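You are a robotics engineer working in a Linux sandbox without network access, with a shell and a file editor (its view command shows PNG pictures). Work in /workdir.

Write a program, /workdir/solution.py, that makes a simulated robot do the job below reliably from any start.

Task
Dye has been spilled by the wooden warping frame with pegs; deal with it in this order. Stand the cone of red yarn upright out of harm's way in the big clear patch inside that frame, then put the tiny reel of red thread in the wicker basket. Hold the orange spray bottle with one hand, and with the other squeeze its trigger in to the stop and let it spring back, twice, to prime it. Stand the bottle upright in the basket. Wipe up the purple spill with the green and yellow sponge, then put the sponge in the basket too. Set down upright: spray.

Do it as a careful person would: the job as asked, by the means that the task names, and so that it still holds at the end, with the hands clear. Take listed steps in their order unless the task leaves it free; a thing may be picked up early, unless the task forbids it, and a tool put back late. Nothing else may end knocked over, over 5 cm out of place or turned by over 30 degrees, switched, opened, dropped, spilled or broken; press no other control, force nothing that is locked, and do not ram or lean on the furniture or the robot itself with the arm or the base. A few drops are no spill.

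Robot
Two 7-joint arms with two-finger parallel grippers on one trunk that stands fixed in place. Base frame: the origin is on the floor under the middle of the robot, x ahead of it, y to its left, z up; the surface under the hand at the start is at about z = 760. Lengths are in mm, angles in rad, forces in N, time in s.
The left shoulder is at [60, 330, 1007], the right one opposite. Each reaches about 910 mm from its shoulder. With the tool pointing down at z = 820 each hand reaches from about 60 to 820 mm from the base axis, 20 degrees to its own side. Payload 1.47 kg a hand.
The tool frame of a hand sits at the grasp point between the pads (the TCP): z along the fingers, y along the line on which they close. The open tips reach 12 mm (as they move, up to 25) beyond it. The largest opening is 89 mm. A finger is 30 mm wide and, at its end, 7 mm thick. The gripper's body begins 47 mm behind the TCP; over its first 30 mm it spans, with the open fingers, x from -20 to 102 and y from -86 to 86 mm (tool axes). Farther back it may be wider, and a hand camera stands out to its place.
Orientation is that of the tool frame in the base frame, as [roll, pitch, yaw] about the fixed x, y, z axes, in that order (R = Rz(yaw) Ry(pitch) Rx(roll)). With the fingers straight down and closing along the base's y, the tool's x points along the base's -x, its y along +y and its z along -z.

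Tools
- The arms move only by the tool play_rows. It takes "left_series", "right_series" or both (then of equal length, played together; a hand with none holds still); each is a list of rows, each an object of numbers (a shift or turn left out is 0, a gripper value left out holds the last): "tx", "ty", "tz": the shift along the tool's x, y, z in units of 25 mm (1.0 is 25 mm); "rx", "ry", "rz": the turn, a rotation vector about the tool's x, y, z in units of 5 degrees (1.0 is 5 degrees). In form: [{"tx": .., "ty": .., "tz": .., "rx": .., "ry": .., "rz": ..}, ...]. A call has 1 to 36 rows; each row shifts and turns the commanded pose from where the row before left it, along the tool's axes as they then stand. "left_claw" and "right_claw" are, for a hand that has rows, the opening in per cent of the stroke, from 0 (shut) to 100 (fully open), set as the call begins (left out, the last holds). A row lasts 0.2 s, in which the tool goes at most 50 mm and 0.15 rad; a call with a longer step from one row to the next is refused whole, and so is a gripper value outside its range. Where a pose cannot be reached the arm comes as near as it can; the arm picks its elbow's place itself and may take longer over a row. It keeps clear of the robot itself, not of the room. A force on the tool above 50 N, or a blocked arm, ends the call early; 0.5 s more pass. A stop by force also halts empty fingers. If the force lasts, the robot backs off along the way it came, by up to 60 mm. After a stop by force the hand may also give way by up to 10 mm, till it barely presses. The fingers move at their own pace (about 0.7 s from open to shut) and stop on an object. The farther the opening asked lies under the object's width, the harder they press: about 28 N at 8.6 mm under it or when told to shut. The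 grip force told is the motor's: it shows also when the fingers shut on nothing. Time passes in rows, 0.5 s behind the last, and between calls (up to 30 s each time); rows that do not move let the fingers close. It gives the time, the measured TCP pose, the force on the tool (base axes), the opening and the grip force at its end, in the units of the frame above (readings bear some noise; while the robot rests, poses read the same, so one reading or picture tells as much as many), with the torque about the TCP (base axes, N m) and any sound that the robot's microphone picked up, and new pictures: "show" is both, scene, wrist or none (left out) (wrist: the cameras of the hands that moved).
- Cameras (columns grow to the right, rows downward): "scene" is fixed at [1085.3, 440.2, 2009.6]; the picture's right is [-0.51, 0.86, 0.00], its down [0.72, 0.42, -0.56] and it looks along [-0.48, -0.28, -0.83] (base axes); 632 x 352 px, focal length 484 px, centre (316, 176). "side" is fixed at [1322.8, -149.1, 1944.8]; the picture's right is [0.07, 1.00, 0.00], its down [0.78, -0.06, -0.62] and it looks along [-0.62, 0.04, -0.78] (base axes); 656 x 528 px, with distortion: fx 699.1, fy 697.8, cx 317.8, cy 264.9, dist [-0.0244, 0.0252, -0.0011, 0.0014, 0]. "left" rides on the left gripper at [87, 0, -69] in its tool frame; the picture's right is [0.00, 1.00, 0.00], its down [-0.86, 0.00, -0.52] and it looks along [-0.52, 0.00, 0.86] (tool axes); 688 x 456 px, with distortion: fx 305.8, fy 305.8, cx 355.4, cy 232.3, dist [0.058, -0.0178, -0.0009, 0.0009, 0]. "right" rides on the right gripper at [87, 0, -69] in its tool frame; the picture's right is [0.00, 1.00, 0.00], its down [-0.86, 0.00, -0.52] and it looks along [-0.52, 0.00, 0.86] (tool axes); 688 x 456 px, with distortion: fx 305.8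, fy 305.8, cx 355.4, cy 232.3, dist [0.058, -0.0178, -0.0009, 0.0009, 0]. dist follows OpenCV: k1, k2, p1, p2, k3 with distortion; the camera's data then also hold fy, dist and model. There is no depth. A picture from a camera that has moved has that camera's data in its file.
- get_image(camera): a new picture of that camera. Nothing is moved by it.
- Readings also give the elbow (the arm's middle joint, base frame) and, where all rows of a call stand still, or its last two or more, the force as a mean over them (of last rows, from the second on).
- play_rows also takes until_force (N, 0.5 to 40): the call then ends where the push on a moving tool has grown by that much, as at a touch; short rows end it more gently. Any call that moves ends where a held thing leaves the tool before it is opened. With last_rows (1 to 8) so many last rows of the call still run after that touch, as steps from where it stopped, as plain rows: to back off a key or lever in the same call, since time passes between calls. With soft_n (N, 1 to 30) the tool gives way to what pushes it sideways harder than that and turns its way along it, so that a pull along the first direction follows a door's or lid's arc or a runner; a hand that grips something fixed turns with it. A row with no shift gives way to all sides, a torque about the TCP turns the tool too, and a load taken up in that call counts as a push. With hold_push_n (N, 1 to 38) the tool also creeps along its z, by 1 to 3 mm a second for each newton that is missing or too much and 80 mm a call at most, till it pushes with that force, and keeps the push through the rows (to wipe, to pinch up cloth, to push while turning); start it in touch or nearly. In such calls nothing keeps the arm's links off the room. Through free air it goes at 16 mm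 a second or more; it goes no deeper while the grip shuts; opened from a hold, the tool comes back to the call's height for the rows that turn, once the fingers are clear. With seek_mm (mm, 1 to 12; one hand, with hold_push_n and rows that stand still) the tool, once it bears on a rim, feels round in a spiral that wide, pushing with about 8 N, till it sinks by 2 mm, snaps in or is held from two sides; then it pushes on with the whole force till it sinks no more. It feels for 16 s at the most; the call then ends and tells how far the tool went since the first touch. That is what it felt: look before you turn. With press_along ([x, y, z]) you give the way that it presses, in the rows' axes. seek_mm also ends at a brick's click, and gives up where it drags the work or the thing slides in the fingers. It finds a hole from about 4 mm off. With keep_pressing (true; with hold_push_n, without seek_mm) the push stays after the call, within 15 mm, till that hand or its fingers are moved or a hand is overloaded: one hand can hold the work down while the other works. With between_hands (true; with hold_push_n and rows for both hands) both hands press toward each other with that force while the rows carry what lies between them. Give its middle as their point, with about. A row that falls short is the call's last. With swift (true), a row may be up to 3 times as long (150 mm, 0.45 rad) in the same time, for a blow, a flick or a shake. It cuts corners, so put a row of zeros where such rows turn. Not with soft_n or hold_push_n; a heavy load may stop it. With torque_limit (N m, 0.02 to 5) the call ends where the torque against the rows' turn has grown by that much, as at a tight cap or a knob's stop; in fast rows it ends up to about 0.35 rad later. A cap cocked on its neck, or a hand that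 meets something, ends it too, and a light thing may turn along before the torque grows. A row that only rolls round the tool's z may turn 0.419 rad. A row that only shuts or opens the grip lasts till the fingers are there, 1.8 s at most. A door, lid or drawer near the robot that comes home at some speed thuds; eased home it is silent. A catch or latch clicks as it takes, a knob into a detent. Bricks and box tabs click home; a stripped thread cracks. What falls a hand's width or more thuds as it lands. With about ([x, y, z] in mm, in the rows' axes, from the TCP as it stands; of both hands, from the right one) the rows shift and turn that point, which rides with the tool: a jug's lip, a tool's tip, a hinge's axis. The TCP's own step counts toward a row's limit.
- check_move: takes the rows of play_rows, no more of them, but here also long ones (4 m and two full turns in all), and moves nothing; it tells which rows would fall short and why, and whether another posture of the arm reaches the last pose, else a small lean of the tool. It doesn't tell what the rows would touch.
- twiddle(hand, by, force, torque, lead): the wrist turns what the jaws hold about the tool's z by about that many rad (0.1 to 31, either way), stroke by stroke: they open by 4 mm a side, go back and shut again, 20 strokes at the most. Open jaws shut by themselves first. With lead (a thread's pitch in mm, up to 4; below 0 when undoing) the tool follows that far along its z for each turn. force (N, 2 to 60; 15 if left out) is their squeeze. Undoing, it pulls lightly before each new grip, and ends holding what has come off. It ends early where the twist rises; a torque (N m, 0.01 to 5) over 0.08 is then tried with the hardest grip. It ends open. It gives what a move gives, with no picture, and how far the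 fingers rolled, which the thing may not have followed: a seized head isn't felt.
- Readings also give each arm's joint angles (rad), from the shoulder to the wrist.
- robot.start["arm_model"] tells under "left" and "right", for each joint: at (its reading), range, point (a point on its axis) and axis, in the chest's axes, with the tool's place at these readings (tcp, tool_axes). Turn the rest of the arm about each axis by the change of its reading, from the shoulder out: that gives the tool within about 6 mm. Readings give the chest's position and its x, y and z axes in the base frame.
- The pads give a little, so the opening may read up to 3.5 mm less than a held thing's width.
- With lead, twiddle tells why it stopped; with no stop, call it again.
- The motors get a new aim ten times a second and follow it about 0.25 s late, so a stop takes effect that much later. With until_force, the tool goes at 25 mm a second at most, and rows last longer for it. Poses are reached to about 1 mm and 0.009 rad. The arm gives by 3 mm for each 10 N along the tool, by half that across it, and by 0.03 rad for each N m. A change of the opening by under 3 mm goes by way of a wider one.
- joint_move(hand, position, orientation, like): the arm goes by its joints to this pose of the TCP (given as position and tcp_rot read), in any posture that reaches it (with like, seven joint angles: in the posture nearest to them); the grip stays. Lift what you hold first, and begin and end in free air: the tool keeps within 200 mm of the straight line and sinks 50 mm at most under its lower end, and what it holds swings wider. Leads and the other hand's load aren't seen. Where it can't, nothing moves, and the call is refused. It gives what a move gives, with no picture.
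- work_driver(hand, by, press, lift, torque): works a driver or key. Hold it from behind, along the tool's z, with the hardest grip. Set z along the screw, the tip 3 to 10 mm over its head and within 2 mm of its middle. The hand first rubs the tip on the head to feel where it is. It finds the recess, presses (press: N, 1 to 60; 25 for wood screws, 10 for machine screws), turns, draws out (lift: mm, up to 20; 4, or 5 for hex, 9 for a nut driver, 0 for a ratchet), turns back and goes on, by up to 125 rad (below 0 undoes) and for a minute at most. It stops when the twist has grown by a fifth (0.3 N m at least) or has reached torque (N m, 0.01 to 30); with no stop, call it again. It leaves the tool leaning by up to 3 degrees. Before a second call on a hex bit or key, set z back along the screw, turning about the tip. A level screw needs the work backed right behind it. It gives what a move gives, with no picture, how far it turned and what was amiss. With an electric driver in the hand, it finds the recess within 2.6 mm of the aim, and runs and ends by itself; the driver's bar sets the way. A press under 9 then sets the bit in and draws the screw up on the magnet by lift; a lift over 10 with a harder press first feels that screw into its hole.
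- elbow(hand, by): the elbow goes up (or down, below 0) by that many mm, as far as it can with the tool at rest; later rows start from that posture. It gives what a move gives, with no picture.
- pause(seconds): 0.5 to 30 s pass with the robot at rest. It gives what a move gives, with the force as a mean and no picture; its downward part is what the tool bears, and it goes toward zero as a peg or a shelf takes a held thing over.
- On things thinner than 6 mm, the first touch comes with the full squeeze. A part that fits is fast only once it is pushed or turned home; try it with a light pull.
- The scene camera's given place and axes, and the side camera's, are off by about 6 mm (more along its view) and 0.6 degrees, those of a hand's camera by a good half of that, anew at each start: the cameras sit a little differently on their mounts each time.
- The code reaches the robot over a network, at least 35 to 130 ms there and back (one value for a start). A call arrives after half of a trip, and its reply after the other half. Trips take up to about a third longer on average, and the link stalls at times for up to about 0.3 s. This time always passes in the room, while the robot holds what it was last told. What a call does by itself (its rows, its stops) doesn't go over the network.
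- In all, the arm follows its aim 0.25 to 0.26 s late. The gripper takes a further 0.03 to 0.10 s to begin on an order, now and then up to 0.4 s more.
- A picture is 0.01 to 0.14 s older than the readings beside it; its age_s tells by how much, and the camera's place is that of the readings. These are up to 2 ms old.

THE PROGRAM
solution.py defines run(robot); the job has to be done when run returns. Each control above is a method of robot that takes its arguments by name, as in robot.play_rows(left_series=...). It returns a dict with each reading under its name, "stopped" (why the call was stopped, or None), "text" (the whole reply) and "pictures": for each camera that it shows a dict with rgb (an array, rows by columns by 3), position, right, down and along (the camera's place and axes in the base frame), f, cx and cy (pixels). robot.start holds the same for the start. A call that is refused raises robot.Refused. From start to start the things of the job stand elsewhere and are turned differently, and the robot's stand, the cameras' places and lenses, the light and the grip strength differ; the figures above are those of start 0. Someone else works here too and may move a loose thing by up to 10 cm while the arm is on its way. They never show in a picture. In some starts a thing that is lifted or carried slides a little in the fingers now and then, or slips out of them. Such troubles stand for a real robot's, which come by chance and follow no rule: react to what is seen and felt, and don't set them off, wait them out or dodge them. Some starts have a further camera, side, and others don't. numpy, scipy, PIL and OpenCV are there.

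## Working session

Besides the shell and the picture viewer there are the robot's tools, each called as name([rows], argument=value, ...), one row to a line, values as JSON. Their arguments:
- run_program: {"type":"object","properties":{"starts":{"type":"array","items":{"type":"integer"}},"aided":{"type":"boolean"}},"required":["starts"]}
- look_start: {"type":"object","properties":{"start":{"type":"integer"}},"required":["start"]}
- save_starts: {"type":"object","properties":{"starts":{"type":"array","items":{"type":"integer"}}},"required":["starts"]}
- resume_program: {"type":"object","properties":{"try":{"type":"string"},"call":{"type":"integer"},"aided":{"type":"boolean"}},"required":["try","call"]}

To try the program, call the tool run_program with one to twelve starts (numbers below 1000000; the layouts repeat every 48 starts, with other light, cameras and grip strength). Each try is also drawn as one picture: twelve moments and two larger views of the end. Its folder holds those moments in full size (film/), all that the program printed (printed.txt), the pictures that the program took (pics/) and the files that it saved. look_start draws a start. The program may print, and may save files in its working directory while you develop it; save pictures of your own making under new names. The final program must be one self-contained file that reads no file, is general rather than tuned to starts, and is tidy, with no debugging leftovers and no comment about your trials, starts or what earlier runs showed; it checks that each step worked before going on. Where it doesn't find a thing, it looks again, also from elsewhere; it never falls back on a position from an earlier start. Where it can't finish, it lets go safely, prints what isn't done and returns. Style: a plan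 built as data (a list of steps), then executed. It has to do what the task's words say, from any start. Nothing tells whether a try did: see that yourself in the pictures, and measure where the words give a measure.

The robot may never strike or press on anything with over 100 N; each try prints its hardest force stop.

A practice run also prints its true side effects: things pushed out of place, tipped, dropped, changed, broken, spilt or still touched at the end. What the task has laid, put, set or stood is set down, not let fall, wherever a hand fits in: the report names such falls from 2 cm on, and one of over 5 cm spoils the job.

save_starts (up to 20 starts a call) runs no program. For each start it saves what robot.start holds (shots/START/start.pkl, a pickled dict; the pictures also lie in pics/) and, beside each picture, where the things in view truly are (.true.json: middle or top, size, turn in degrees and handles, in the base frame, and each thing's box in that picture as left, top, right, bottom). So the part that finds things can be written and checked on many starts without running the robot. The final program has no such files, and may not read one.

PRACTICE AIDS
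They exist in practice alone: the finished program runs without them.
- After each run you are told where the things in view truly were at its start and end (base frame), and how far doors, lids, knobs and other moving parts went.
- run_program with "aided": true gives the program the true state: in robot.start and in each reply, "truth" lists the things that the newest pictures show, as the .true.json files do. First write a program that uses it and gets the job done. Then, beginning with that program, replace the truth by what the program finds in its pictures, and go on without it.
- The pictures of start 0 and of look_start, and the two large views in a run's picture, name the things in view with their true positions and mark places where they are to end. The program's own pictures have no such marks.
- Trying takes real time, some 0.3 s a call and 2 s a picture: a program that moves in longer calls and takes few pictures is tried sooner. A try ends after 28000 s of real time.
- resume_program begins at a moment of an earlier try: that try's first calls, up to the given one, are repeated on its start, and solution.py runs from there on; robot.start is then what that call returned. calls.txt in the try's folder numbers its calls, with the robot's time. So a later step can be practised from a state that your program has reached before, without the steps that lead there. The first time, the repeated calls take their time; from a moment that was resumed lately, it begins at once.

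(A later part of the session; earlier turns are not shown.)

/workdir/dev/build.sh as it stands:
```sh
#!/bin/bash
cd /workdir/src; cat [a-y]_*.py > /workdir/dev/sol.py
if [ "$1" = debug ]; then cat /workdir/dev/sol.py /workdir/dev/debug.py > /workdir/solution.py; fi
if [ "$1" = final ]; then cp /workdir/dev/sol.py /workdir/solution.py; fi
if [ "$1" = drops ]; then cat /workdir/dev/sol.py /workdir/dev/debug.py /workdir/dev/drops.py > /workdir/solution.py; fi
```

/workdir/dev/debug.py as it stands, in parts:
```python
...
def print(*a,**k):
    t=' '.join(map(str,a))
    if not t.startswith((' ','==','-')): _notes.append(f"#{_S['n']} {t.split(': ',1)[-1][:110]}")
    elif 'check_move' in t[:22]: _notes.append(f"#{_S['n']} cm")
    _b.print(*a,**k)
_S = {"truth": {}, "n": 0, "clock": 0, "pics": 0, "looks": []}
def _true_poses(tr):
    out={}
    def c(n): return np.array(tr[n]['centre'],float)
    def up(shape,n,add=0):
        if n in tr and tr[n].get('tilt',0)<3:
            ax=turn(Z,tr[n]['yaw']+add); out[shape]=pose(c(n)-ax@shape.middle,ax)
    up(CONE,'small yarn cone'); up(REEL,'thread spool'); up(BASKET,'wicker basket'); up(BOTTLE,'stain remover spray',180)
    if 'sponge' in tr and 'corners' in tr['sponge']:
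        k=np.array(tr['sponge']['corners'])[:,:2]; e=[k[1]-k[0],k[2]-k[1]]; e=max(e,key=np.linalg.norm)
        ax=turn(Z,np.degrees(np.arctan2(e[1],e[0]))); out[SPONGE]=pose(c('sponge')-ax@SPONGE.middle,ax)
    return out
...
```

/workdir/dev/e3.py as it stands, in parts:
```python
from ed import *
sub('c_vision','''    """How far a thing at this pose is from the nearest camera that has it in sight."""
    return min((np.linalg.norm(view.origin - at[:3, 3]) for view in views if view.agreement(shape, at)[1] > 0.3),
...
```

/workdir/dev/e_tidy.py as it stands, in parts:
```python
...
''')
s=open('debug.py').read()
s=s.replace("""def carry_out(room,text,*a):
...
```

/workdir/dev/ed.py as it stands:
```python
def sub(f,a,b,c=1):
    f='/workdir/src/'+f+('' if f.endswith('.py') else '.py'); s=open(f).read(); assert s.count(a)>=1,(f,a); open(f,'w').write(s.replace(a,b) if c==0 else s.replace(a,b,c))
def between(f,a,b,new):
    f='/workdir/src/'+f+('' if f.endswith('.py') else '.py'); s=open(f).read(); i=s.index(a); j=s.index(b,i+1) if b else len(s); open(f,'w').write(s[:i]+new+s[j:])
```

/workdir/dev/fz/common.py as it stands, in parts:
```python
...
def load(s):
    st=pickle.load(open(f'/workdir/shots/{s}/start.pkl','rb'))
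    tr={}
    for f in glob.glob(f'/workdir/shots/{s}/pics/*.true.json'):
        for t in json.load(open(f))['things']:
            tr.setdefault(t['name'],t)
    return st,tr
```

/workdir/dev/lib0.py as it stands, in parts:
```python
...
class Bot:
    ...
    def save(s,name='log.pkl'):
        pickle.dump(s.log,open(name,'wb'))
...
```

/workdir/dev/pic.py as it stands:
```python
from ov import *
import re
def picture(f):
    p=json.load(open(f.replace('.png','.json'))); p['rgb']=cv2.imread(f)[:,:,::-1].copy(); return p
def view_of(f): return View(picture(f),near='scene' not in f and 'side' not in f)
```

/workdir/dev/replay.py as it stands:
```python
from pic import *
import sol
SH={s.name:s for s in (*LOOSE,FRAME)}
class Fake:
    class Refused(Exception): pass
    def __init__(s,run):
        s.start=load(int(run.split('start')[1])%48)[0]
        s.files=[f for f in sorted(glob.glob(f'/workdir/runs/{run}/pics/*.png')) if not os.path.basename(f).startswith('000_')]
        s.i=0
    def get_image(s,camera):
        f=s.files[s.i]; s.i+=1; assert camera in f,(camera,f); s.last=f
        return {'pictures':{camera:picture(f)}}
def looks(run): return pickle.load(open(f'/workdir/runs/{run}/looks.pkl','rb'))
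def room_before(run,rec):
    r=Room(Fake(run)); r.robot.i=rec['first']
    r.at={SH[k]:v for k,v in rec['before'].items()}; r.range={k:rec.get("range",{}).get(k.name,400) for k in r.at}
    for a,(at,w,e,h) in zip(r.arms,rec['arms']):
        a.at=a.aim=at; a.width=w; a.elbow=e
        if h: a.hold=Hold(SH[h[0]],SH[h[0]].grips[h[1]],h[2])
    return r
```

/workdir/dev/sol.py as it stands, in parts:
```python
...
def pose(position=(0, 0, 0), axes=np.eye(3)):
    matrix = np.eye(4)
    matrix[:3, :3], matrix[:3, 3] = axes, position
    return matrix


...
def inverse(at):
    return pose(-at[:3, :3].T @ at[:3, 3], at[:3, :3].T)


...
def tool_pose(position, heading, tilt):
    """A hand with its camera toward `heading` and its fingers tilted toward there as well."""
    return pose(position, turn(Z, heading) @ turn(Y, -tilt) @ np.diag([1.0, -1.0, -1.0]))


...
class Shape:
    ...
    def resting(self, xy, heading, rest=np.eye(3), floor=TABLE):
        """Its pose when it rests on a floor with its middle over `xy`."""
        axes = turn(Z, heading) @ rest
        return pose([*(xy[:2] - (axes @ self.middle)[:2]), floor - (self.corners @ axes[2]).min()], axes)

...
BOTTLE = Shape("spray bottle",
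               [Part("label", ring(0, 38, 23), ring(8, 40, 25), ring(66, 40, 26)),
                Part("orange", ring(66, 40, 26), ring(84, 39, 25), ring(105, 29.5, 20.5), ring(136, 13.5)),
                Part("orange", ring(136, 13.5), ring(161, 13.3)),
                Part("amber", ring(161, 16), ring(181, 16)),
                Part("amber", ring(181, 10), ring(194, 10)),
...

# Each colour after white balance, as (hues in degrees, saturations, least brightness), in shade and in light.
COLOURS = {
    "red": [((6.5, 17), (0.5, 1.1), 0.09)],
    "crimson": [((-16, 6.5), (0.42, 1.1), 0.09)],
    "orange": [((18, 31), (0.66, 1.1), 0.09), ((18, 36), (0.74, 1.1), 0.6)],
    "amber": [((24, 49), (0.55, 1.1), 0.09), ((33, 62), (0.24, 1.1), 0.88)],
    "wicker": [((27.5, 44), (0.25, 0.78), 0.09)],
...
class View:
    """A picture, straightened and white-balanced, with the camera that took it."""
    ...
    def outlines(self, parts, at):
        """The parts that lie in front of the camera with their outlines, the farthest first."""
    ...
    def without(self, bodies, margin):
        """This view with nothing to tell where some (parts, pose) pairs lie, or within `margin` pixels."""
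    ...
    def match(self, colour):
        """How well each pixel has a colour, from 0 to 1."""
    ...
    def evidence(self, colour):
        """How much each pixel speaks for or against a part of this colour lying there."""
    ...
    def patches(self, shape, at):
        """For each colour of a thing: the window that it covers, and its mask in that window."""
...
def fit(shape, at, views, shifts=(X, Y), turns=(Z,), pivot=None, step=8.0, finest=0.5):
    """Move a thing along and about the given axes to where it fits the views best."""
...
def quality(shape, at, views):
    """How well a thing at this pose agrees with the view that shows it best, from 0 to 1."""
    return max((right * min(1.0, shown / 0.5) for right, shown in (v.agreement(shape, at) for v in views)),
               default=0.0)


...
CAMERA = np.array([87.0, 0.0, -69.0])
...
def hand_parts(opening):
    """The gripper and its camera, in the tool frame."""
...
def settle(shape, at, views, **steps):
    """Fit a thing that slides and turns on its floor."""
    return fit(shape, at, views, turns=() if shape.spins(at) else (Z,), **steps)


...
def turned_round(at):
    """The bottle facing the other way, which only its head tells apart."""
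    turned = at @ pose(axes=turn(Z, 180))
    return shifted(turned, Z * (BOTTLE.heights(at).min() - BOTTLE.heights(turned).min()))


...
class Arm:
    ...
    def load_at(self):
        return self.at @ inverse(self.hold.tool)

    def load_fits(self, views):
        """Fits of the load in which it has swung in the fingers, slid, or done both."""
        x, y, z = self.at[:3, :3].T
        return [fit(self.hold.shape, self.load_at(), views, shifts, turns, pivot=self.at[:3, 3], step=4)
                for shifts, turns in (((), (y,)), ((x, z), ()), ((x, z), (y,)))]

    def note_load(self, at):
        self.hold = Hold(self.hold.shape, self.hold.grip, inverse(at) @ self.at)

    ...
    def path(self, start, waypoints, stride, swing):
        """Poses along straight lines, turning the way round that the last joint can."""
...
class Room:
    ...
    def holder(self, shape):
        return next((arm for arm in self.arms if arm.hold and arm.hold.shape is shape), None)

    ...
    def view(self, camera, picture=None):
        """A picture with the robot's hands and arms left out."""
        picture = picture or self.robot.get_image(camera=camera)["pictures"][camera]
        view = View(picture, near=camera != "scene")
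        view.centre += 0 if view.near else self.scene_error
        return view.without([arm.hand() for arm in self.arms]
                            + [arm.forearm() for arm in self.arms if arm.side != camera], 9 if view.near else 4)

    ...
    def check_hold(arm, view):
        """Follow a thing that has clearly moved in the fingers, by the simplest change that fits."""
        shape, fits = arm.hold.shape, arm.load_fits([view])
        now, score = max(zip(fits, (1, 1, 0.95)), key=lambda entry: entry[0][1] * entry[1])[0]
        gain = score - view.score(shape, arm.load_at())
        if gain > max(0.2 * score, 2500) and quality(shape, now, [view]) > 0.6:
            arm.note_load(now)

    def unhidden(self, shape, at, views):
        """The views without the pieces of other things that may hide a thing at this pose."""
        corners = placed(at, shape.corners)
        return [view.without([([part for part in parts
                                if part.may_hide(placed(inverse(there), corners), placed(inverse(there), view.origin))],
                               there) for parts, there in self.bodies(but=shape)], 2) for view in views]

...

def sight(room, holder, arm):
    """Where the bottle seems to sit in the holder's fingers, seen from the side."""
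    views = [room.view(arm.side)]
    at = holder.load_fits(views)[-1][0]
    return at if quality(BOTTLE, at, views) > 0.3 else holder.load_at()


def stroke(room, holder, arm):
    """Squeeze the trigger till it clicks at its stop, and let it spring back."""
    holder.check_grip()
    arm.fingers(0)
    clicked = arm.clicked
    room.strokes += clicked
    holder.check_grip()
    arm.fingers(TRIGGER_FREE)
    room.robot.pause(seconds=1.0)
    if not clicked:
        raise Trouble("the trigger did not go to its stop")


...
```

View /workdir/dev/r.png

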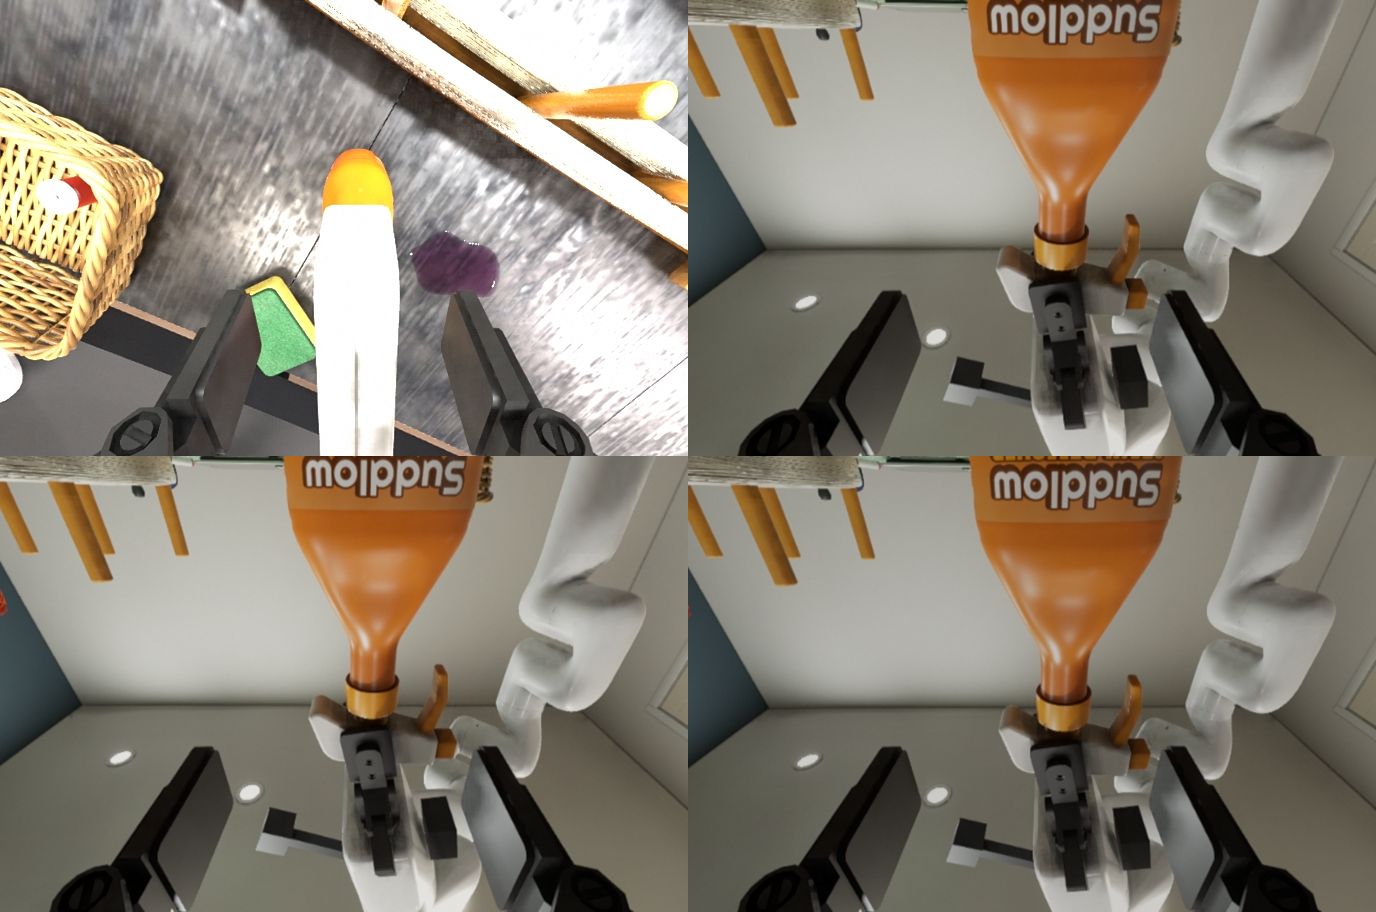

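```bash
cd /workdir/dev; sed -n '/^def turned_round/,/^def /p;/^def fit/,/^def settle/p' sol.py | head -50; sed -n '/^COLOURS/,/^def within/p' sol.py; cat > q43.py <<'EOF'
from replay import *
import json,sys
def tool_of(p):
    A=np.array([p['right'],p['down'],p['along']]).T
    C=np.array([[0,1,0],[-.855,0,-.519],[-.519,0,.855]]).T
    R=A@np.linalg.inv(C); R=Rotation.from_matrix(R).as_matrix()
    return pose(np.array(p['position'])-R@CAMERA,R)
for run in sorted(d for p in sys.argv[1:] for d in glob.glob(f'/workdir/runs/{p}')):
    for f in sorted(glob.glob(run+'/pics/*_right.json')+glob.glob(run+'/pics/*_left.json')):
        p=json.load(open(f))
        if 'true' in f or abs(p['along'][2]-.52)>.05: continue
        T=tool_of(p); v=View(picture(f[:-4]+'png'),True); res=[]
        for side in (1,-1):
            at=T@pose(90*Z)@inverse(tool_pose((14,0,157),90*side,-90))
            H=at@pose((0,0,215),np.diag([1.,-1,-1]))
            w=v.without([(hand_parts(89),T),(hand_parts(24),H)],9)
            r=[fit(BOTTLE,a,[w],(H[:3,0],H[:3,2]),(H[:3,1],),pivot=H[:3,3],step=4) for a in (at,turned_round(at))]
            res.append((max(s for _,s in r),r,at,w))
        _,r,at,w=max(res,key=lambda e:e[0])
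        print(run[-12:],os.path.basename(f)[:5],'%.0f %.0f margin %.0f'%(r[0][1],r[1][1],r[0][1]-r[1][1]),'q %.2f %.2f'%tuple(quality(BOTTLE,a,[w]) for a,_ in r),flush=True)
        break
EOF
(python3 q43.py '02[4-8]_*' > q43a.txt 2>&1 & python3 q43.py '029_*' '03*' > q43b.txt 2>&1; wait); cat q43a.txt q43b.txt | wc -l; cat q43a.txt q43b.txt | sort -k6 -n | head -12; cat q43a.txt q43b.txt | sort -k6 -n | tail -3
```

```text
def fit(shape, at, views, shifts=(X, Y), turns=(Z,), pivot=None, step=8.0, finest=0.5):
    """Move a thing along and about the given axes to where it fits the views best."""
    pivot = shape.centre(at) if pivot is None else pivot
    shifts, turns = np.reshape(shifts, (-1, 3)), np.reshape(turns, (-1, 3))

    def moved(offsets):
        axes = cv2.Rodrigues(offsets[len(shifts):] @ turns / min(shape.radius, 200))[0]
        return pose(pivot - axes @ pivot + offsets[:len(shifts)] @ shifts, axes) @ at

    offsets, top = climb(lambda o: sum(view.score(shape, moved(o)) for view in views),
                         len(shifts) + len(turns), step, finest)
    return moved(offsets), top


def view_range(shape, at, views):
    """How far a thing at this pose is from the nearest camera that has it in sight, and wholly in front."""
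    return min((np.linalg.norm(view.origin - at[:3, 3]) for view in views
                if view.agreement(shape, at)[1] > 0.3 and view.project(placed(at, shape.corners))[1].min() > 8),
               default=np.inf)


def quality(shape, at, views):
    """How well a thing at this pose agrees with the view that shows it best, from 0 to 1."""
    return max((right * min(1.0, shown / 0.5) for right, shown in (v.agreement(shape, at) for v in views)),
               default=0.0)


# --------------------------------------------------------------------------------- the robot's body

WRIST_BEHIND, WRIST_ASIDE, ARM_LENGTH = 247.0, 76.0, 649.0
CAMERA = np.array([87.0, 0.0, -69.0])
FAR = 30.0  # a gap that is wide enough for anything


def finger_reach(opening):
    """How far the fingertips stand out beyond the TCP."""
    return float(np.interp(opening, (24, 55, 89), (24.5, 21, 12)))


@lru_cache
def hand_parts(opening):
    """The gripper and its camera, in the tool frame."""
    pad, tip = opening / 2, finger_reach(opening)
    knuckle = (np.interp(opening, (24, 55, 89), (62, 74, 87)), -np.interp(opening, (24, 55, 89), (43, 53, 68)))
    finger = [(pad, tip), (pad + 7, tip), (pad + 11, tip - 30), (pad + 12, tip - 40), (pad, tip - 40)]
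    link = [(pad, tip - 40), (pad + 14, tip - 39), (pad + 33, tip - 56), knuckle, (50, -95), (15, -75)]
    parts = [Part("hand", [(x, side * y, z) for x in (-15, 15) for y, z in outline])
             for side in (1, -1) for outline in (finger, link)]
    return (
        *parts,
COLOURS = {
    "red": [((6.5, 17), (0.5, 1.1), 0.09)],
    "crimson": [((-16, 6.5), (0.42, 1.1), 0.09)],
    "orange": [((18, 31), (0.66, 1.1), 0.09), ((18, 36), (0.74, 1.1), 0.6)],
    "amber": [((24, 49), (0.55, 1.1), 0.09), ((33, 62), (0.24, 1.1), 0.88)],
    "wicker": [((27.5, 44), (0.25, 0.78), 0.09)],
    "wood": [((27, 46), (0.4, 1.1), 0.09)],
    "yellow": [((42, 65), (0.33, 1.1), 0.09)],
    "green": [((112, 158), (0.26, 0.8), 0.09)],
    "purple": [((-88, -28), (0.2, 1.1), 0.09)],
}
PALE = ("white", "hank", "flange", "halo")
MIXED = {"label": "orange", "core": "red"}  # partly of that colour, partly white or black


def within(values, span, soft):
99
032_start184 135_r 4949 7494 margin -2545 q 0.51 0.57
/024_start26 132_r 8337 10834 margin -2497 q 0.59 0.64
029_start245 166_r 8346 10800 margin -2454 q 0.55 0.61
031_start174 121_r 9000 11355 margin -2355 q 0.59 0.66
/024_start52 124_r 7859 9888 margin -2028 q 0.55 0.61
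/025_start62 119_r 9521 11448 margin -1928 q 0.57 0.62
/024_start51 171_r 7363 9012 margin -1650 q 0.54 0.59
028_start150 214_r 10361 11953 margin -1591 q 0.61 0.66
030_start197 191_r 10981 12544 margin -1563 q 0.62 0.66
026_start126 149_r 12887 14353 margin -1465 q 0.65 0.70
/025_start69 121_r 5970 7425 margin -1455 q 0.46 0.51
027_start137 132_r 10314 11756 margin -1442 q 0.60 0.65
/025_start66 123_r 17949 14832 margin 3117 q 0.68 0.61
031_start164 123_r 11867 8720 margin 3147 q 0.65 0.61
026_start128 147_r 17217 14031 margin 3185 q 0.76 0.71
```

```bash
cd /workdir/dev; sed -i "s|print(run\[-12:\],os.path.basename(f)\[:5\],.*|b=max(r,key=lambda e:e[1]); print(run[-12:],os.path.basename(f)[:5],'%.0f margin %.0f'%(b[1],abs(r[0][1]-r[1][1])),'ahead %.0f'%(inverse(b[0])@T)[0,3],'q %.2f'%quality(BOTTLE,b[0],[w]),flush=True)|" q43.py; (python3 q43.py '02[0-7]_*' > q43a.txt 2>&1 & python3 q43.py '02[89]_*' '03*' > q43b.txt 2>&1; wait); cat q43a.txt q43b.txt | wc -l; echo least margins; cat q43a.txt q43b.txt | sort -k5 -n | head -6; echo ahead; cat q43a.txt q43b.txt | sort -k7 -n | sed -n '1,5p;$p'; grep -n -A6 "^def turned_round" sol.py
```

```text
143
least margins
/024_start53 113_r 15207 margin 879 ahead 3 q 0.64
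032_start259 103_r 11596 margin 1092 ahead 20 q 0.61
027_start136 122_r 10850 margin 1386 ahead 21 q 0.62
027_start137 132_r 11756 margin 1442 ahead 14 q 0.65
028_start147 147_r 7335 margin 1442 ahead 10 q 0.56
/025_start69 121_r 7425 margin 1455 ahead 17 q 0.51
ahead
/024_start26 132_r 10834 margin 2497 ahead -12 q 0.64
032_start184 135_r 7494 margin 2545 ahead -11 q 0.57
/021_start26 124_r 18233 margin 3087 ahead 3 q 0.68
/024_start53 113_r 15207 margin 879 ahead 3 q 0.64
/021_start34 119_r 10335 margin 2082 ahead 4 q 0.56
027_start134 101_r 13739 margin 2505 ahead 22 q 0.66
564:def turned_round(at):
565-    """The bottle facing the other way, which only its head tells apart."""
566-    turned = at @ pose(axes=turn(Z, 180))
567-    return shifted(turned, Z * (BOTTLE.heights(at).min() - BOTTLE.heights(turned).min()))
568-
569-
570-def search(shape, views, floor_at):
```

```bash
cd /workdir/dev; python3 - <<'EOF'
from PIL import Image
P='/workdir/runs/032_start184/pics/'
ims=[Image.open(P+n+'.png').convert('RGB') for n in ('090_right','095_right','109_right','117_left','121_left','125_left')]
w,h=458,304
o=Image.new('RGB',(3*w,2*h))
for i,m in enumerate(ims): o.paste(m.resize((w,h)),(i%3*w,i//3*h))
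o.save('r.png')
EOF
```

```text
(no output)
```

View /workdir/dev/r.png

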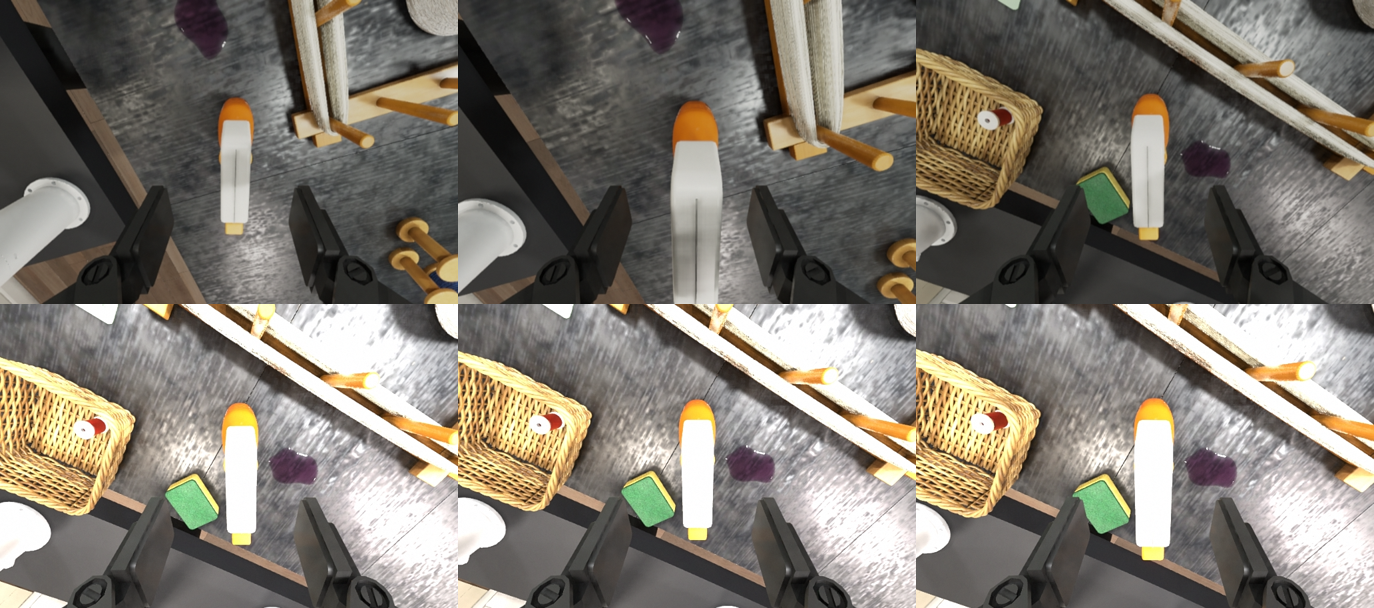

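```bash
cd /workdir/dev; cat > q44.py <<'EOF'
from replay import *
from q43 import tool_of
import json
P='/workdir/runs/032_start184/pics/'
at=BOTTLE.resting(np.array([468.,15]),180)
ims=[]
for n,w in (('109_right',70),('117_left',70),('121_left',70),('125_left',70),('127_left',70)):
    p=json.load(open(P+n+'.json')); T=tool_of(p); v=View(picture(P+n+'.png'),True).without([(hand_parts(w),T)],9)
    best=max((settle(BOTTLE,BOTTLE.resting(np.array([x,y]),180),[v],step=8) for x in (420,445,470) for y in (-10,15,40)),key=lambda e:e[1]) if n=='109_right' else None
    if best: at=best[0]
    a,s=settle(BOTTLE,at,[v],step=4); b,t=settle(BOTTLE,turned_round(at),[v])
    def parts(a): return {c:round(float(v.evidence(c)[w][m]@v.open[w][m])) for c,w,m in v.patches(BOTTLE,a)}
    print(n,a[:3,3].round(),round(s),parts(a),'q%.2f'%quality(BOTTLE,a,[v]),'| twin',b[:3,3].round(),round(t),parts(b),'q%.2f'%quality(BOTTLE,b,[v]))
EOF
sed -i 's/^for run in sorted(d for p in sys.argv\[1:\]/for run in sorted(d for p in sys.argv[1:]/' q43.py; python3 q44.py
```

```text
109_right [499.  25. 760.] 4622 {'amber': -5, 'label': 162, 'orange': 825, 'white': 3640} q0.81 | twin [495.  23. 760.] 4278 {'amber': 871, 'label': 21, 'orange': 111, 'white': 3276} q0.88
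117_left [499.  24. 760.] 2960 {'amber': -130, 'label': 30, 'orange': -400, 'white': 3460} q0.35 | twin [495.  21. 760.] 3743 {'amber': 823, 'label': -26, 'orange': -68, 'white': 3014} q0.89
121_left [499.  24. 760.] 3265 {'amber': -140, 'label': 77, 'orange': -199, 'white': 3527} q0.41 | twin [495.  21. 760.] 3909 {'amber': 867, 'label': 0, 'orange': -19, 'white': 3061} q0.93
125_left [501.  25. 760.] 4415 {'amber': -188, 'label': 3, 'orange': -178, 'white': 4777} q0.41 | twin [495.  21. 760.] 5335 {'amber': 1097, 'label': 0, 'orange': -12, 'white': 4250} q0.93
127_left [501.  25. 760.] 8764 {'amber': 0, 'label': -7, 'orange': -641, 'white': 9412} q0.34 | twin [499.  25. 760.] 10438 {'amber': 2319, 'label': -4, 'orange': -2, 'white': 8125} q0.85
```

```bash
cd /workdir/dev; cat >> q44.py <<'EOF'
    if n in ('109_right','117_left'):
        for q in (a,b):
            im=cv2.undistort(picture(P+n+'.png')['rgb'],np.array([[p['f'],0,p['cx']],[0,p['f'],p['cy']],[0,0,1]]),np.array(p['dist'])); im=cv2.resize(im,None,fx=2,fy=2)
            for part,o in v.outlines(BOTTLE.parts,q):
                if part.colour in('amber','white'): cv2.polylines(im,[(o*2).astype(np.int32)],True,(0,0,255) if part.colour=='amber' else (0,255,0),1)
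            ims.append(im[240:780,580:820])
        ims.append(cv2.resize(np.dstack([v.match('orange'),v.match('amber'),v.match('white')])*255,None,fx=2,fy=2).astype(np.uint8)[240:780,580:820])
        for y in (155,170,350): print(y,v.hue[y,350].round(),v.saturation[y,350].round(2),v.value[y,350].round(2))
from PIL import Image; Image.fromarray(np.hstack(ims)).save('r.png')
EOF
python3 q44.py | grep -v twin
```

```text
155 33.0 0.86 0.76
170 32.0 0.73 0.74
350 47.0 0.5 0.83
155 31.0 0.76 0.98
170 51.0 0.76 0.98
350 61.0 0.55 0.98
```

View /workdir/dev/r.png

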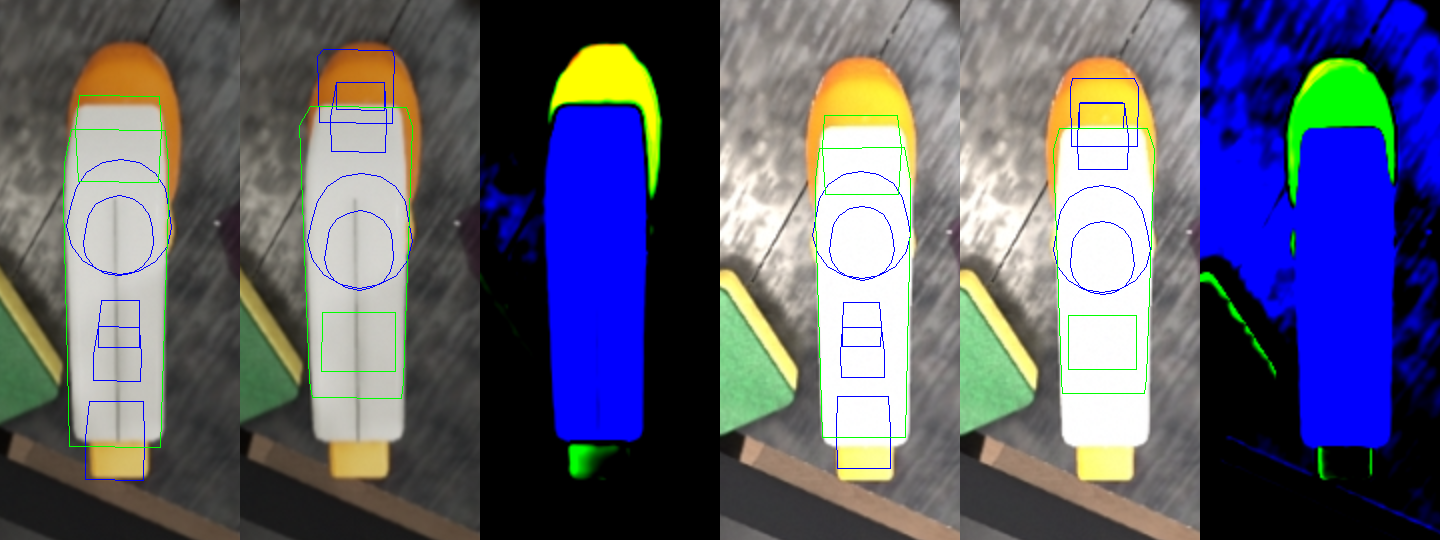

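```bash
cd /workdir/dev; cat > q45.py <<'EOF'
from replay import *
import sys
from copy import deepcopy
src=open('debug.py').read(); exec(src[src.index('def _true_poses'):src.index('_NAMES=')])
C0=deepcopy(sol.COLOURS)
V=[{},
 {'amber':[((24,49),(0.55,1.1),0.09),((33,62),(0.24,1.1),0.88),((42,68),(0.33,1.1),0.65)]},
 {'amber':[((24,49),(0.55,1.1),0.09),((33,62),(0.24,1.1),0.88),((42,68),(0.33,1.1),0.65)],'orange':C0['orange']+[((18,54),(0.7,1.1),0.95)]}]
R=[]
for run in sorted(os.path.basename(d) for p in sys.argv[2:] for d in glob.glob(f'/workdir/runs/{p}') if os.path.exists(d+'/looks.pkl')):
    for rec in looks(run):
        if rec['start'] or len(rec['cams'])!=1 or 'stain remover spray' not in rec['fresh']: continue
        T=_true_poses(rec['truth']).get(BOTTLE)
        try: room=room_before(run,rec)
        except Exception: continue
        if T is None or room.holder(BOTTLE) or BOTTLE not in room.at: continue
        if np.linalg.norm((room.arms[rec['cams'][0]=='right'].at-T)[:2,3])>60: continue
        try: v=room.unhidden(BOTTLE,T,[room.view(rec['cams'][0])])
        except Exception: break
        row=[]
        for var in V:
            sol.COLOURS.update(C0); sol.COLOURS.update(var); v[0].matches.clear(); v[0].evidences.clear()
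            a,s=settle(BOTTLE,T,v,step=4); b,t=settle(BOTTLE,turned_round(T),v)
            row+=[(s-t)/abs(s),np.linalg.norm((a-T)[:2,3]),quality(BOTTLE,a,v)]
        R.append(row)
np.save(sys.argv[1],R)
EOF
(python3 q45.py qa '024_*' '025_*' '027_*' & python3 q45.py qb '02[0-3]_*' '028_*' '029_*' '030_*'; wait); python3 - <<'EOF'
import numpy as np
R=np.vstack([np.load('/workdir/dev/qa.npy'),np.load('/workdir/dev/qb.npy')]); print(len(R))
for i in range(3): print(i,'margin pct',np.percentile(R[:,3*i],[0,1,5,25,50]).round(2),'flips',(R[:,3*i]<-.06).sum(),'err',np.percentile(R[:,3*i+1],[50,90,99]).round(1),'q',np.percentile(R[:,3*i+2],[1,5,50]).round(2))
EOF
```

```text
Traceback (most recent call last):
  File "/workdir/dev/q45.py", line 24, in <module>
    row+=[(s-t)/abs(s),np.linalg.norm((a-T)[:2,3]),quality(BOTTLE,a,v)]
          ~~~~~^~~~~~~
ZeroDivisionError: float division by zero
Traceback (most recent call last):
  File "<stdin>", line 2, in <module>
FileNotFoundError: [Errno 2] No such file or directory: '/workdir/dev/qb.npy'
```

```bash
cd /workdir/dev; sed -i 's|(s-t)/abs(s)|(s-t)/(abs(s)+1)|' q45.py; python3 q45.py qb '02[0-3]_*' '028_*' '029_*' '030_*'; python3 - <<'EOF'
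import numpy as np
R=np.vstack([np.load('/workdir/dev/qa.npy'),np.load('/workdir/dev/qb.npy')]); R=R[R[:,2]>0.05]; print(len(R))
for i in range(3): print(i,'margin pct',np.percentile(R[:,3*i],[0,1,5,25,50]).round(2),'flips',(R[:,3*i]<-.06).sum(),'err',np.percentile(R[:,3*i+1],[50,90,99]).round(1),'q',np.percentile(R[:,3*i+2],[1,5,50]).round(2))
EOF
cat > q46.py <<'EOF'
import sol
sol.COLOURS['amber']=sol.COLOURS['amber']+[((42,68),(0.33,1.1),0.65)]
exec(open('q44.py').read().split("    if n in ('109_right'")[0])
sol.COLOURS['orange']=sol.COLOURS['orange']+[((18,54),(0.7,1.1),0.95)]
exec(open('q44.py').read().split("    if n in ('109_right'")[0])
EOF
python3 q46.py | sed -E "s/\{[^}]*\}//g"
```

```text
922
0 margin pct [-0.12  0.03  0.09  0.18  0.35] flips 3 err [2.9 5.4 8. ] q [0.64 0.82 0.94]
1 margin pct [-0.12  0.03  0.1   0.18  0.35] flips 3 err [2.9 5.4 8. ] q [0.73 0.84 0.94]
2 margin pct [-0.12  0.03  0.1   0.18  0.34] flips 2 err [3.  5.4 8. ] q [0.73 0.84 0.94]
109_right [500.  26. 760.] 4986  q0.88 | twin [495.  23. 760.] 4266  q0.88
117_left [497.  23. 760.] 3439  q0.55 | twin [495.  22. 760.] 3774  q0.91
121_left [497.  23. 760.] 3748  q0.63 | twin [494.  21. 760.] 3904  q0.92
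125_left [497.  23. 760.] 5092  q0.62 | twin [494.  22. 760.] 5339  q0.93
127_left [502.  26. 760.] 8793  q0.36 | twin [500.  25. 760.] 10423  q0.84
109_right [500.  26. 760.] 4986  q0.88 | twin [495.  23. 760.] 4266  q0.88
117_left [497.  23. 760.] 4337  q0.79 | twin [495.  21. 760.] 4055  q0.94
121_left [497.  22. 760.] 4769  q0.89 | twin [495.  21. 760.] 3989  q0.94
125_left [497.  23. 760.] 6272  q0.91 | twin [494.  22. 760.] 5362  q0.94
127_left [502.  26. 760.] 9861  q0.79 | twin [500.  25. 760.] 10423  q0.84
```

```bash
cd /workdir/dev; (python3 reg.py '028_*' '027_*' > rg_a0.txt 2>&1 & python3 reg.py '030_*' '029_*' '025_*' > rg_b0.txt 2>&1; wait); cat > e5.py <<'EOF'
from ed import *
sub('c_vision','''    "orange": [((18, 31), (0.66, 1.1), 0.09), ((18, 36), (0.74, 1.1), 0.6)],
    "amber": [((24, 49), (0.55, 1.1), 0.09), ((33, 62), (0.24, 1.1), 0.88)],
''','''    "orange": [((18, 31), (0.66, 1.1), 0.09), ((18, 36), (0.74, 1.1), 0.6), ((18, 54), (0.7, 1.1), 0.95)],
    "amber": [((24, 49), (0.55, 1.1), 0.09), ((42, 68), (0.33, 1.1), 0.65), ((33, 62), (0.24, 1.1), 0.88)],
''')
sub('c_vision','least brightness), in shade and in light.','least brightness), from shade to glare.')
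sub('f_arm','''    def load_fits(self, views):
        """Fits of the load in which it has swung in the fingers, slid, or done both."""
        x, y, z = self.at[:3, :3].T
        return [fit(self.hold.shape, self.load_at(), views, shifts, turns, pivot=self.at[:3, 3], step=4)
''','''    def load_fits(self, at, views):
        """Fits of the load in which it has swung in the fingers from a pose, slid, or done both."""
        x, y, z = self.at[:3, :3].T
        return [fit(self.hold.shape, at, views, shifts, turns, pivot=self.at[:3, 3], step=4)
''')
sub('g_room','arm.load_fits([view])','arm.load_fits(arm.load_at(), [view])')
between('i_steps','def sight(','def stroke(','''def sight(room, holder, arm):
    """Where the bottle seems to sit in the holder's fingers, seen from the side, which also tells its facing."""
    views, poses = [room.view(arm.side)], (holder.load_at(), turned_round(holder.load_at()))
    fits = [holder.load_fits(at, views)[-1] for at in poses]
    best = int(fits[1][1] > fits[0][1] + 400)
    if quality(BOTTLE, fits[best][0], views) < 0.3:
        return poses[0]
    holder.note_load(poses[best])
    return fits[best][0]


''')
EOF
PYTHONPATH=. python3 e5.py; bash build.sh debug; (python3 reg.py '028_*' '027_*' > rg_a1.txt 2>&1 & python3 reg.py '030_*' '029_*' '025_*' > rg_b1.txt 2>&1; wait); for x in a b; do diff <(sort rg_${x}0.txt) <(sort rg_${x}1.txt); done; python3 - <<'EOF'
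from replay import *
from PIL import Image
P='/workdir/runs/032_start184/pics/'; ims=[]
for n in ('000_left','084_left','117_left'):
    p=picture(P+n+'.png'); v=View(p,True)
    ims.append(cv2.resize(np.vstack([p['rgb'],np.dstack([v.match('orange')*255]*3).astype(np.uint8)]),None,fx=.6,fy=.6))
Image.fromarray(np.hstack(ims)).save('r.png')
EOF
```

```text
Still running in the background as job /tmp/bash_jobs.1000/87e01467df60 (pid 16631).
```

View /workdir/dev/r.png

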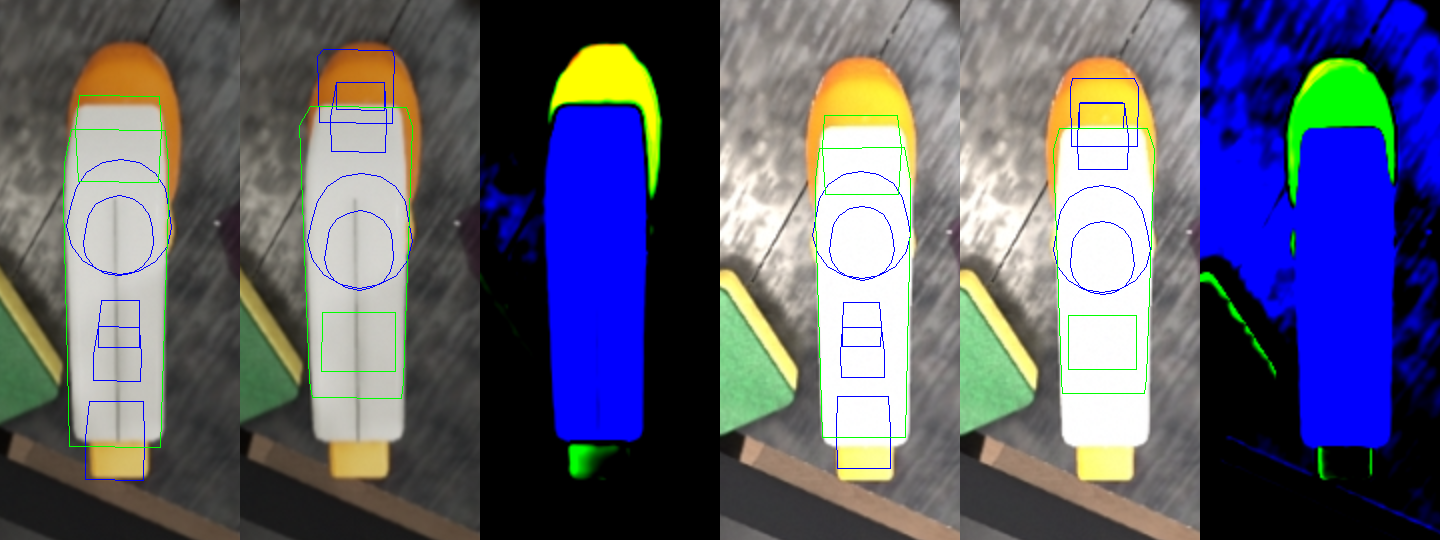

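```bash
cat /tmp/bash_jobs.1000/87e01467df60/std{out,err} | cut -c1-200
```

```text
37c37
< spray bottle 584 [ 3.7  5.9 18.6]
---
> spray bottle 585 [ 3.7  6.1 18.6]
```

View /workdir/dev/r.png

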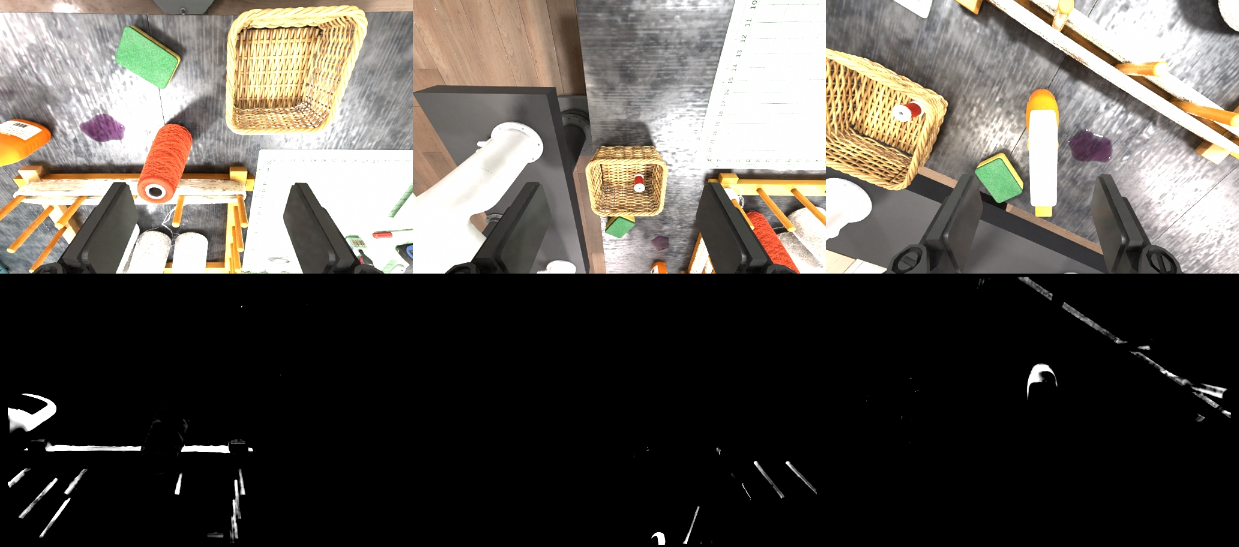

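save_starts(starts=[1000,1001,1002,1003,1004,1005,1006,1007,1008,1009,1010,1011,1012,1013,1014,1015,1016,1017,1018,1019])

```text
shots/1000: start.pkl, pics/000_scene.true.json, pics/000_right.true.json, pics/000_left.true.json, pics/000_side.true.json
shots/1001: start.pkl, pics/000_scene.true.json, pics/000_right.true.json, pics/000_left.true.json, pics/000_side.true.json
shots/1002: start.pkl, pics/000_scene.true.json, pics/000_right.true.json, pics/000_left.true.json, pics/000_side.true.json
shots/1003: start.pkl, pics/000_scene.true.json, pics/000_right.true.json, pics/000_left.true.json, pics/000_side.true.json
shots/1004: start.pkl, pics/000_scene.true.json, pics/000_right.true.json, pics/000_left.true.json, pics/000_side.true.json
shots/1005: start.pkl, pics/000_scene.true.json, pics/000_right.true.json, pics/000_left.true.json, pics/000_side.true.json
shots/1006: start.pkl, pics/000_scene.true.json, pics/000_right.true.json, pics/000_left.true.json, pics/000_side.true.json
shots/1007: start.pkl, pics/000_scene.true.json, pics/000_right.true.json, pics/000_left.true.json, pics/000_side.true.json
shots/1008: start.pkl, pics/000_scene.true.json, pics/000_right.true.json, pics/000_left.true.json, pics/000_side.true.json
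shots/1009: start.pkl, pics/000_scene.true.json, pics/000_right.true.json, pics/000_left.true.json, pics/000_side.true.json
shots/1010: start.pkl, pics/000_scene.true.json, pics/000_right.true.json, pics/000_left.true.json, pics/000_side.true.json
shots/1011: start.pkl, pics/000_scene.true.json, pics/000_right.true.json, pics/000_left.true.json, pics/000_side.true.json
shots/1012: start.pkl, pics/000_scene.true.json, pics/000_right.true.json, pics/000_left.true.json, pics/000_side.true.json
shots/1013: start.pkl, pics/000_scene.true.json, pics/000_right.true.json, pics/000_left.true.json, pics/000_side.true.json
shots/1014: start.pkl, pics/000_scene.true.json, pics/000_right.true.json, pics/000_left.true.json, pics/000_side.true.json
shots/1015: start.pkl, pics/000_scene.true.json, pics/000_right.true.json, pics/000_left.true.json, pics/000_side.true.json
shots/1016: start.pkl, pics/000_scene.true.json, pics/000_right.true.json, pics/000_left.true.json, pics/000_side.true.json
shots/1017: start.pkl, pics/000_scene.true.json, pics/000_right.true.json, pics/000_left.true.json, pics/000_side.true.json
shots/1018: start.pkl, pics/000_scene.true.json, pics/000_right.true.json, pics/000_left.true.json, pics/000_side.true.json
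shots/1019: start.pkl, pics/000_scene.true.json, pics/000_right.true.json, pics/000_left.true.json, pics/000_side.true.json
```

save_starts(starts=[1020,1021,1022,1023,1024,1025,1026,1027,1028,1029,1030,1031,1032,1033,1034,1035,1036,1037,1038,1039])

```text
shots/1020: start.pkl, pics/000_scene.true.json, pics/000_right.true.json, pics/000_left.true.json, pics/000_side.true.json
shots/1021: start.pkl, pics/000_scene.true.json, pics/000_right.true.json, pics/000_left.true.json, pics/000_side.true.json
shots/1022: start.pkl, pics/000_scene.true.json, pics/000_right.true.json, pics/000_left.true.json, pics/000_side.true.json
shots/1023: start.pkl, pics/000_scene.true.json, pics/000_right.true.json, pics/000_left.true.json, pics/000_side.true.json
shots/1024: start.pkl, pics/000_scene.true.json, pics/000_right.true.json, pics/000_left.true.json, pics/000_side.true.json
shots/1025: start.pkl, pics/000_scene.true.json, pics/000_right.true.json, pics/000_left.true.json, pics/000_side.true.json
shots/1026: start.pkl, pics/000_scene.true.json, pics/000_right.true.json, pics/000_left.true.json, pics/000_side.true.json
shots/1027: start.pkl, pics/000_scene.true.json, pics/000_right.true.json, pics/000_left.true.json, pics/000_side.true.json
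shots/1028: start.pkl, pics/000_scene.true.json, pics/000_right.true.json, pics/000_left.true.json, pics/000_side.true.json
shots/1029: start.pkl, pics/000_scene.true.json, pics/000_right.true.json, pics/000_left.true.json, pics/000_side.true.json
shots/1030: start.pkl, pics/000_scene.true.json, pics/000_right.true.json, pics/000_left.true.json, pics/000_side.true.json
shots/1031: start.pkl, pics/000_scene.true.json, pics/000_right.true.json, pics/000_left.true.json, pics/000_side.true.json
shots/1032: start.pkl, pics/000_scene.true.json, pics/000_right.true.json, pics/000_left.true.json, pics/000_side.true.json
shots/1033: start.pkl, pics/000_scene.true.json, pics/000_right.true.json, pics/000_left.true.json, pics/000_side.true.json
shots/1034: start.pkl, pics/000_scene.true.json, pics/000_right.true.json, pics/000_left.true.json, pics/000_side.true.json
shots/1035: start.pkl, pics/000_scene.true.json, pics/000_right.true.json, pics/000_left.true.json, pics/000_side.true.json
shots/1036: start.pkl, pics/000_scene.true.json, pics/000_right.true.json, pics/000_left.true.json, pics/000_side.true.json
shots/1037: start.pkl, pics/000_scene.true.json, pics/000_right.true.json, pics/000_left.true.json, pics/000_side.true.json
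shots/1038: start.pkl, pics/000_scene.true.json, pics/000_right.true.json, pics/000_left.true.json, pics/000_side.true.json
shots/1039: start.pkl, pics/000_scene.true.json, pics/000_right.true.json, pics/000_left.true.json, pics/000_side.true.json
```

save_starts(starts=[1040,1041,1042,1043,1044,1045,1046,1047,1048,1049,1050,1051,1052,1053,1054,1055,1056,1057,1058,1059])

```text
shots/1040: start.pkl, pics/000_scene.true.json, pics/000_right.true.json, pics/000_left.true.json, pics/000_side.true.json
shots/1041: start.pkl, pics/000_scene.true.json, pics/000_right.true.json, pics/000_left.true.json, pics/000_side.true.json
shots/1042: start.pkl, pics/000_scene.true.json, pics/000_right.true.json, pics/000_left.true.json, pics/000_side.true.json
shots/1043: start.pkl, pics/000_scene.true.json, pics/000_right.true.json, pics/000_left.true.json, pics/000_side.true.json
shots/1044: start.pkl, pics/000_scene.true.json, pics/000_right.true.json, pics/000_left.true.json, pics/000_side.true.json
shots/1045: start.pkl, pics/000_scene.true.json, pics/000_right.true.json, pics/000_left.true.json, pics/000_side.true.json
shots/1046: start.pkl, pics/000_scene.true.json, pics/000_right.true.json, pics/000_left.true.json, pics/000_side.true.json
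shots/1047: start.pkl, pics/000_scene.true.json, pics/000_right.true.json, pics/000_left.true.json, pics/000_side.true.json
shots/1048: start.pkl, pics/000_scene.true.json, pics/000_right.true.json, pics/000_left.true.json, pics/000_side.true.json
shots/1049: start.pkl, pics/000_scene.true.json, pics/000_right.true.json, pics/000_left.true.json, pics/000_side.true.json
shots/1050: start.pkl, pics/000_scene.true.json, pics/000_right.true.json, pics/000_left.true.json, pics/000_side.true.json
shots/1051: start.pkl, pics/000_scene.true.json, pics/000_right.true.json, pics/000_left.true.json, pics/000_side.true.json
shots/1052: start.pkl, pics/000_scene.true.json, pics/000_right.true.json, pics/000_left.true.json, pics/000_side.true.json
shots/1053: start.pkl, pics/000_scene.true.json, pics/000_right.true.json, pics/000_left.true.json, pics/000_side.true.json
shots/1054: start.pkl, pics/000_scene.true.json, pics/000_right.true.json, pics/000_left.true.json, pics/000_side.true.json
shots/1055: start.pkl, pics/000_scene.true.json, pics/000_right.true.json, pics/000_left.true.json, pics/000_side.true.json
shots/1056: start.pkl, pics/000_scene.true.json, pics/000_right.true.json, pics/000_left.true.json, pics/000_side.true.json
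shots/1057: start.pkl, pics/000_scene.true.json, pics/000_right.true.json, pics/000_left.true.json, pics/000_side.true.json
shots/1058: start.pkl, pics/000_scene.true.json, pics/000_right.true.json, pics/000_left.true.json, pics/000_side.true.json
shots/1059: start.pkl, pics/000_scene.true.json, pics/000_right.true.json, pics/000_left.true.json, pics/000_side.true.json
```

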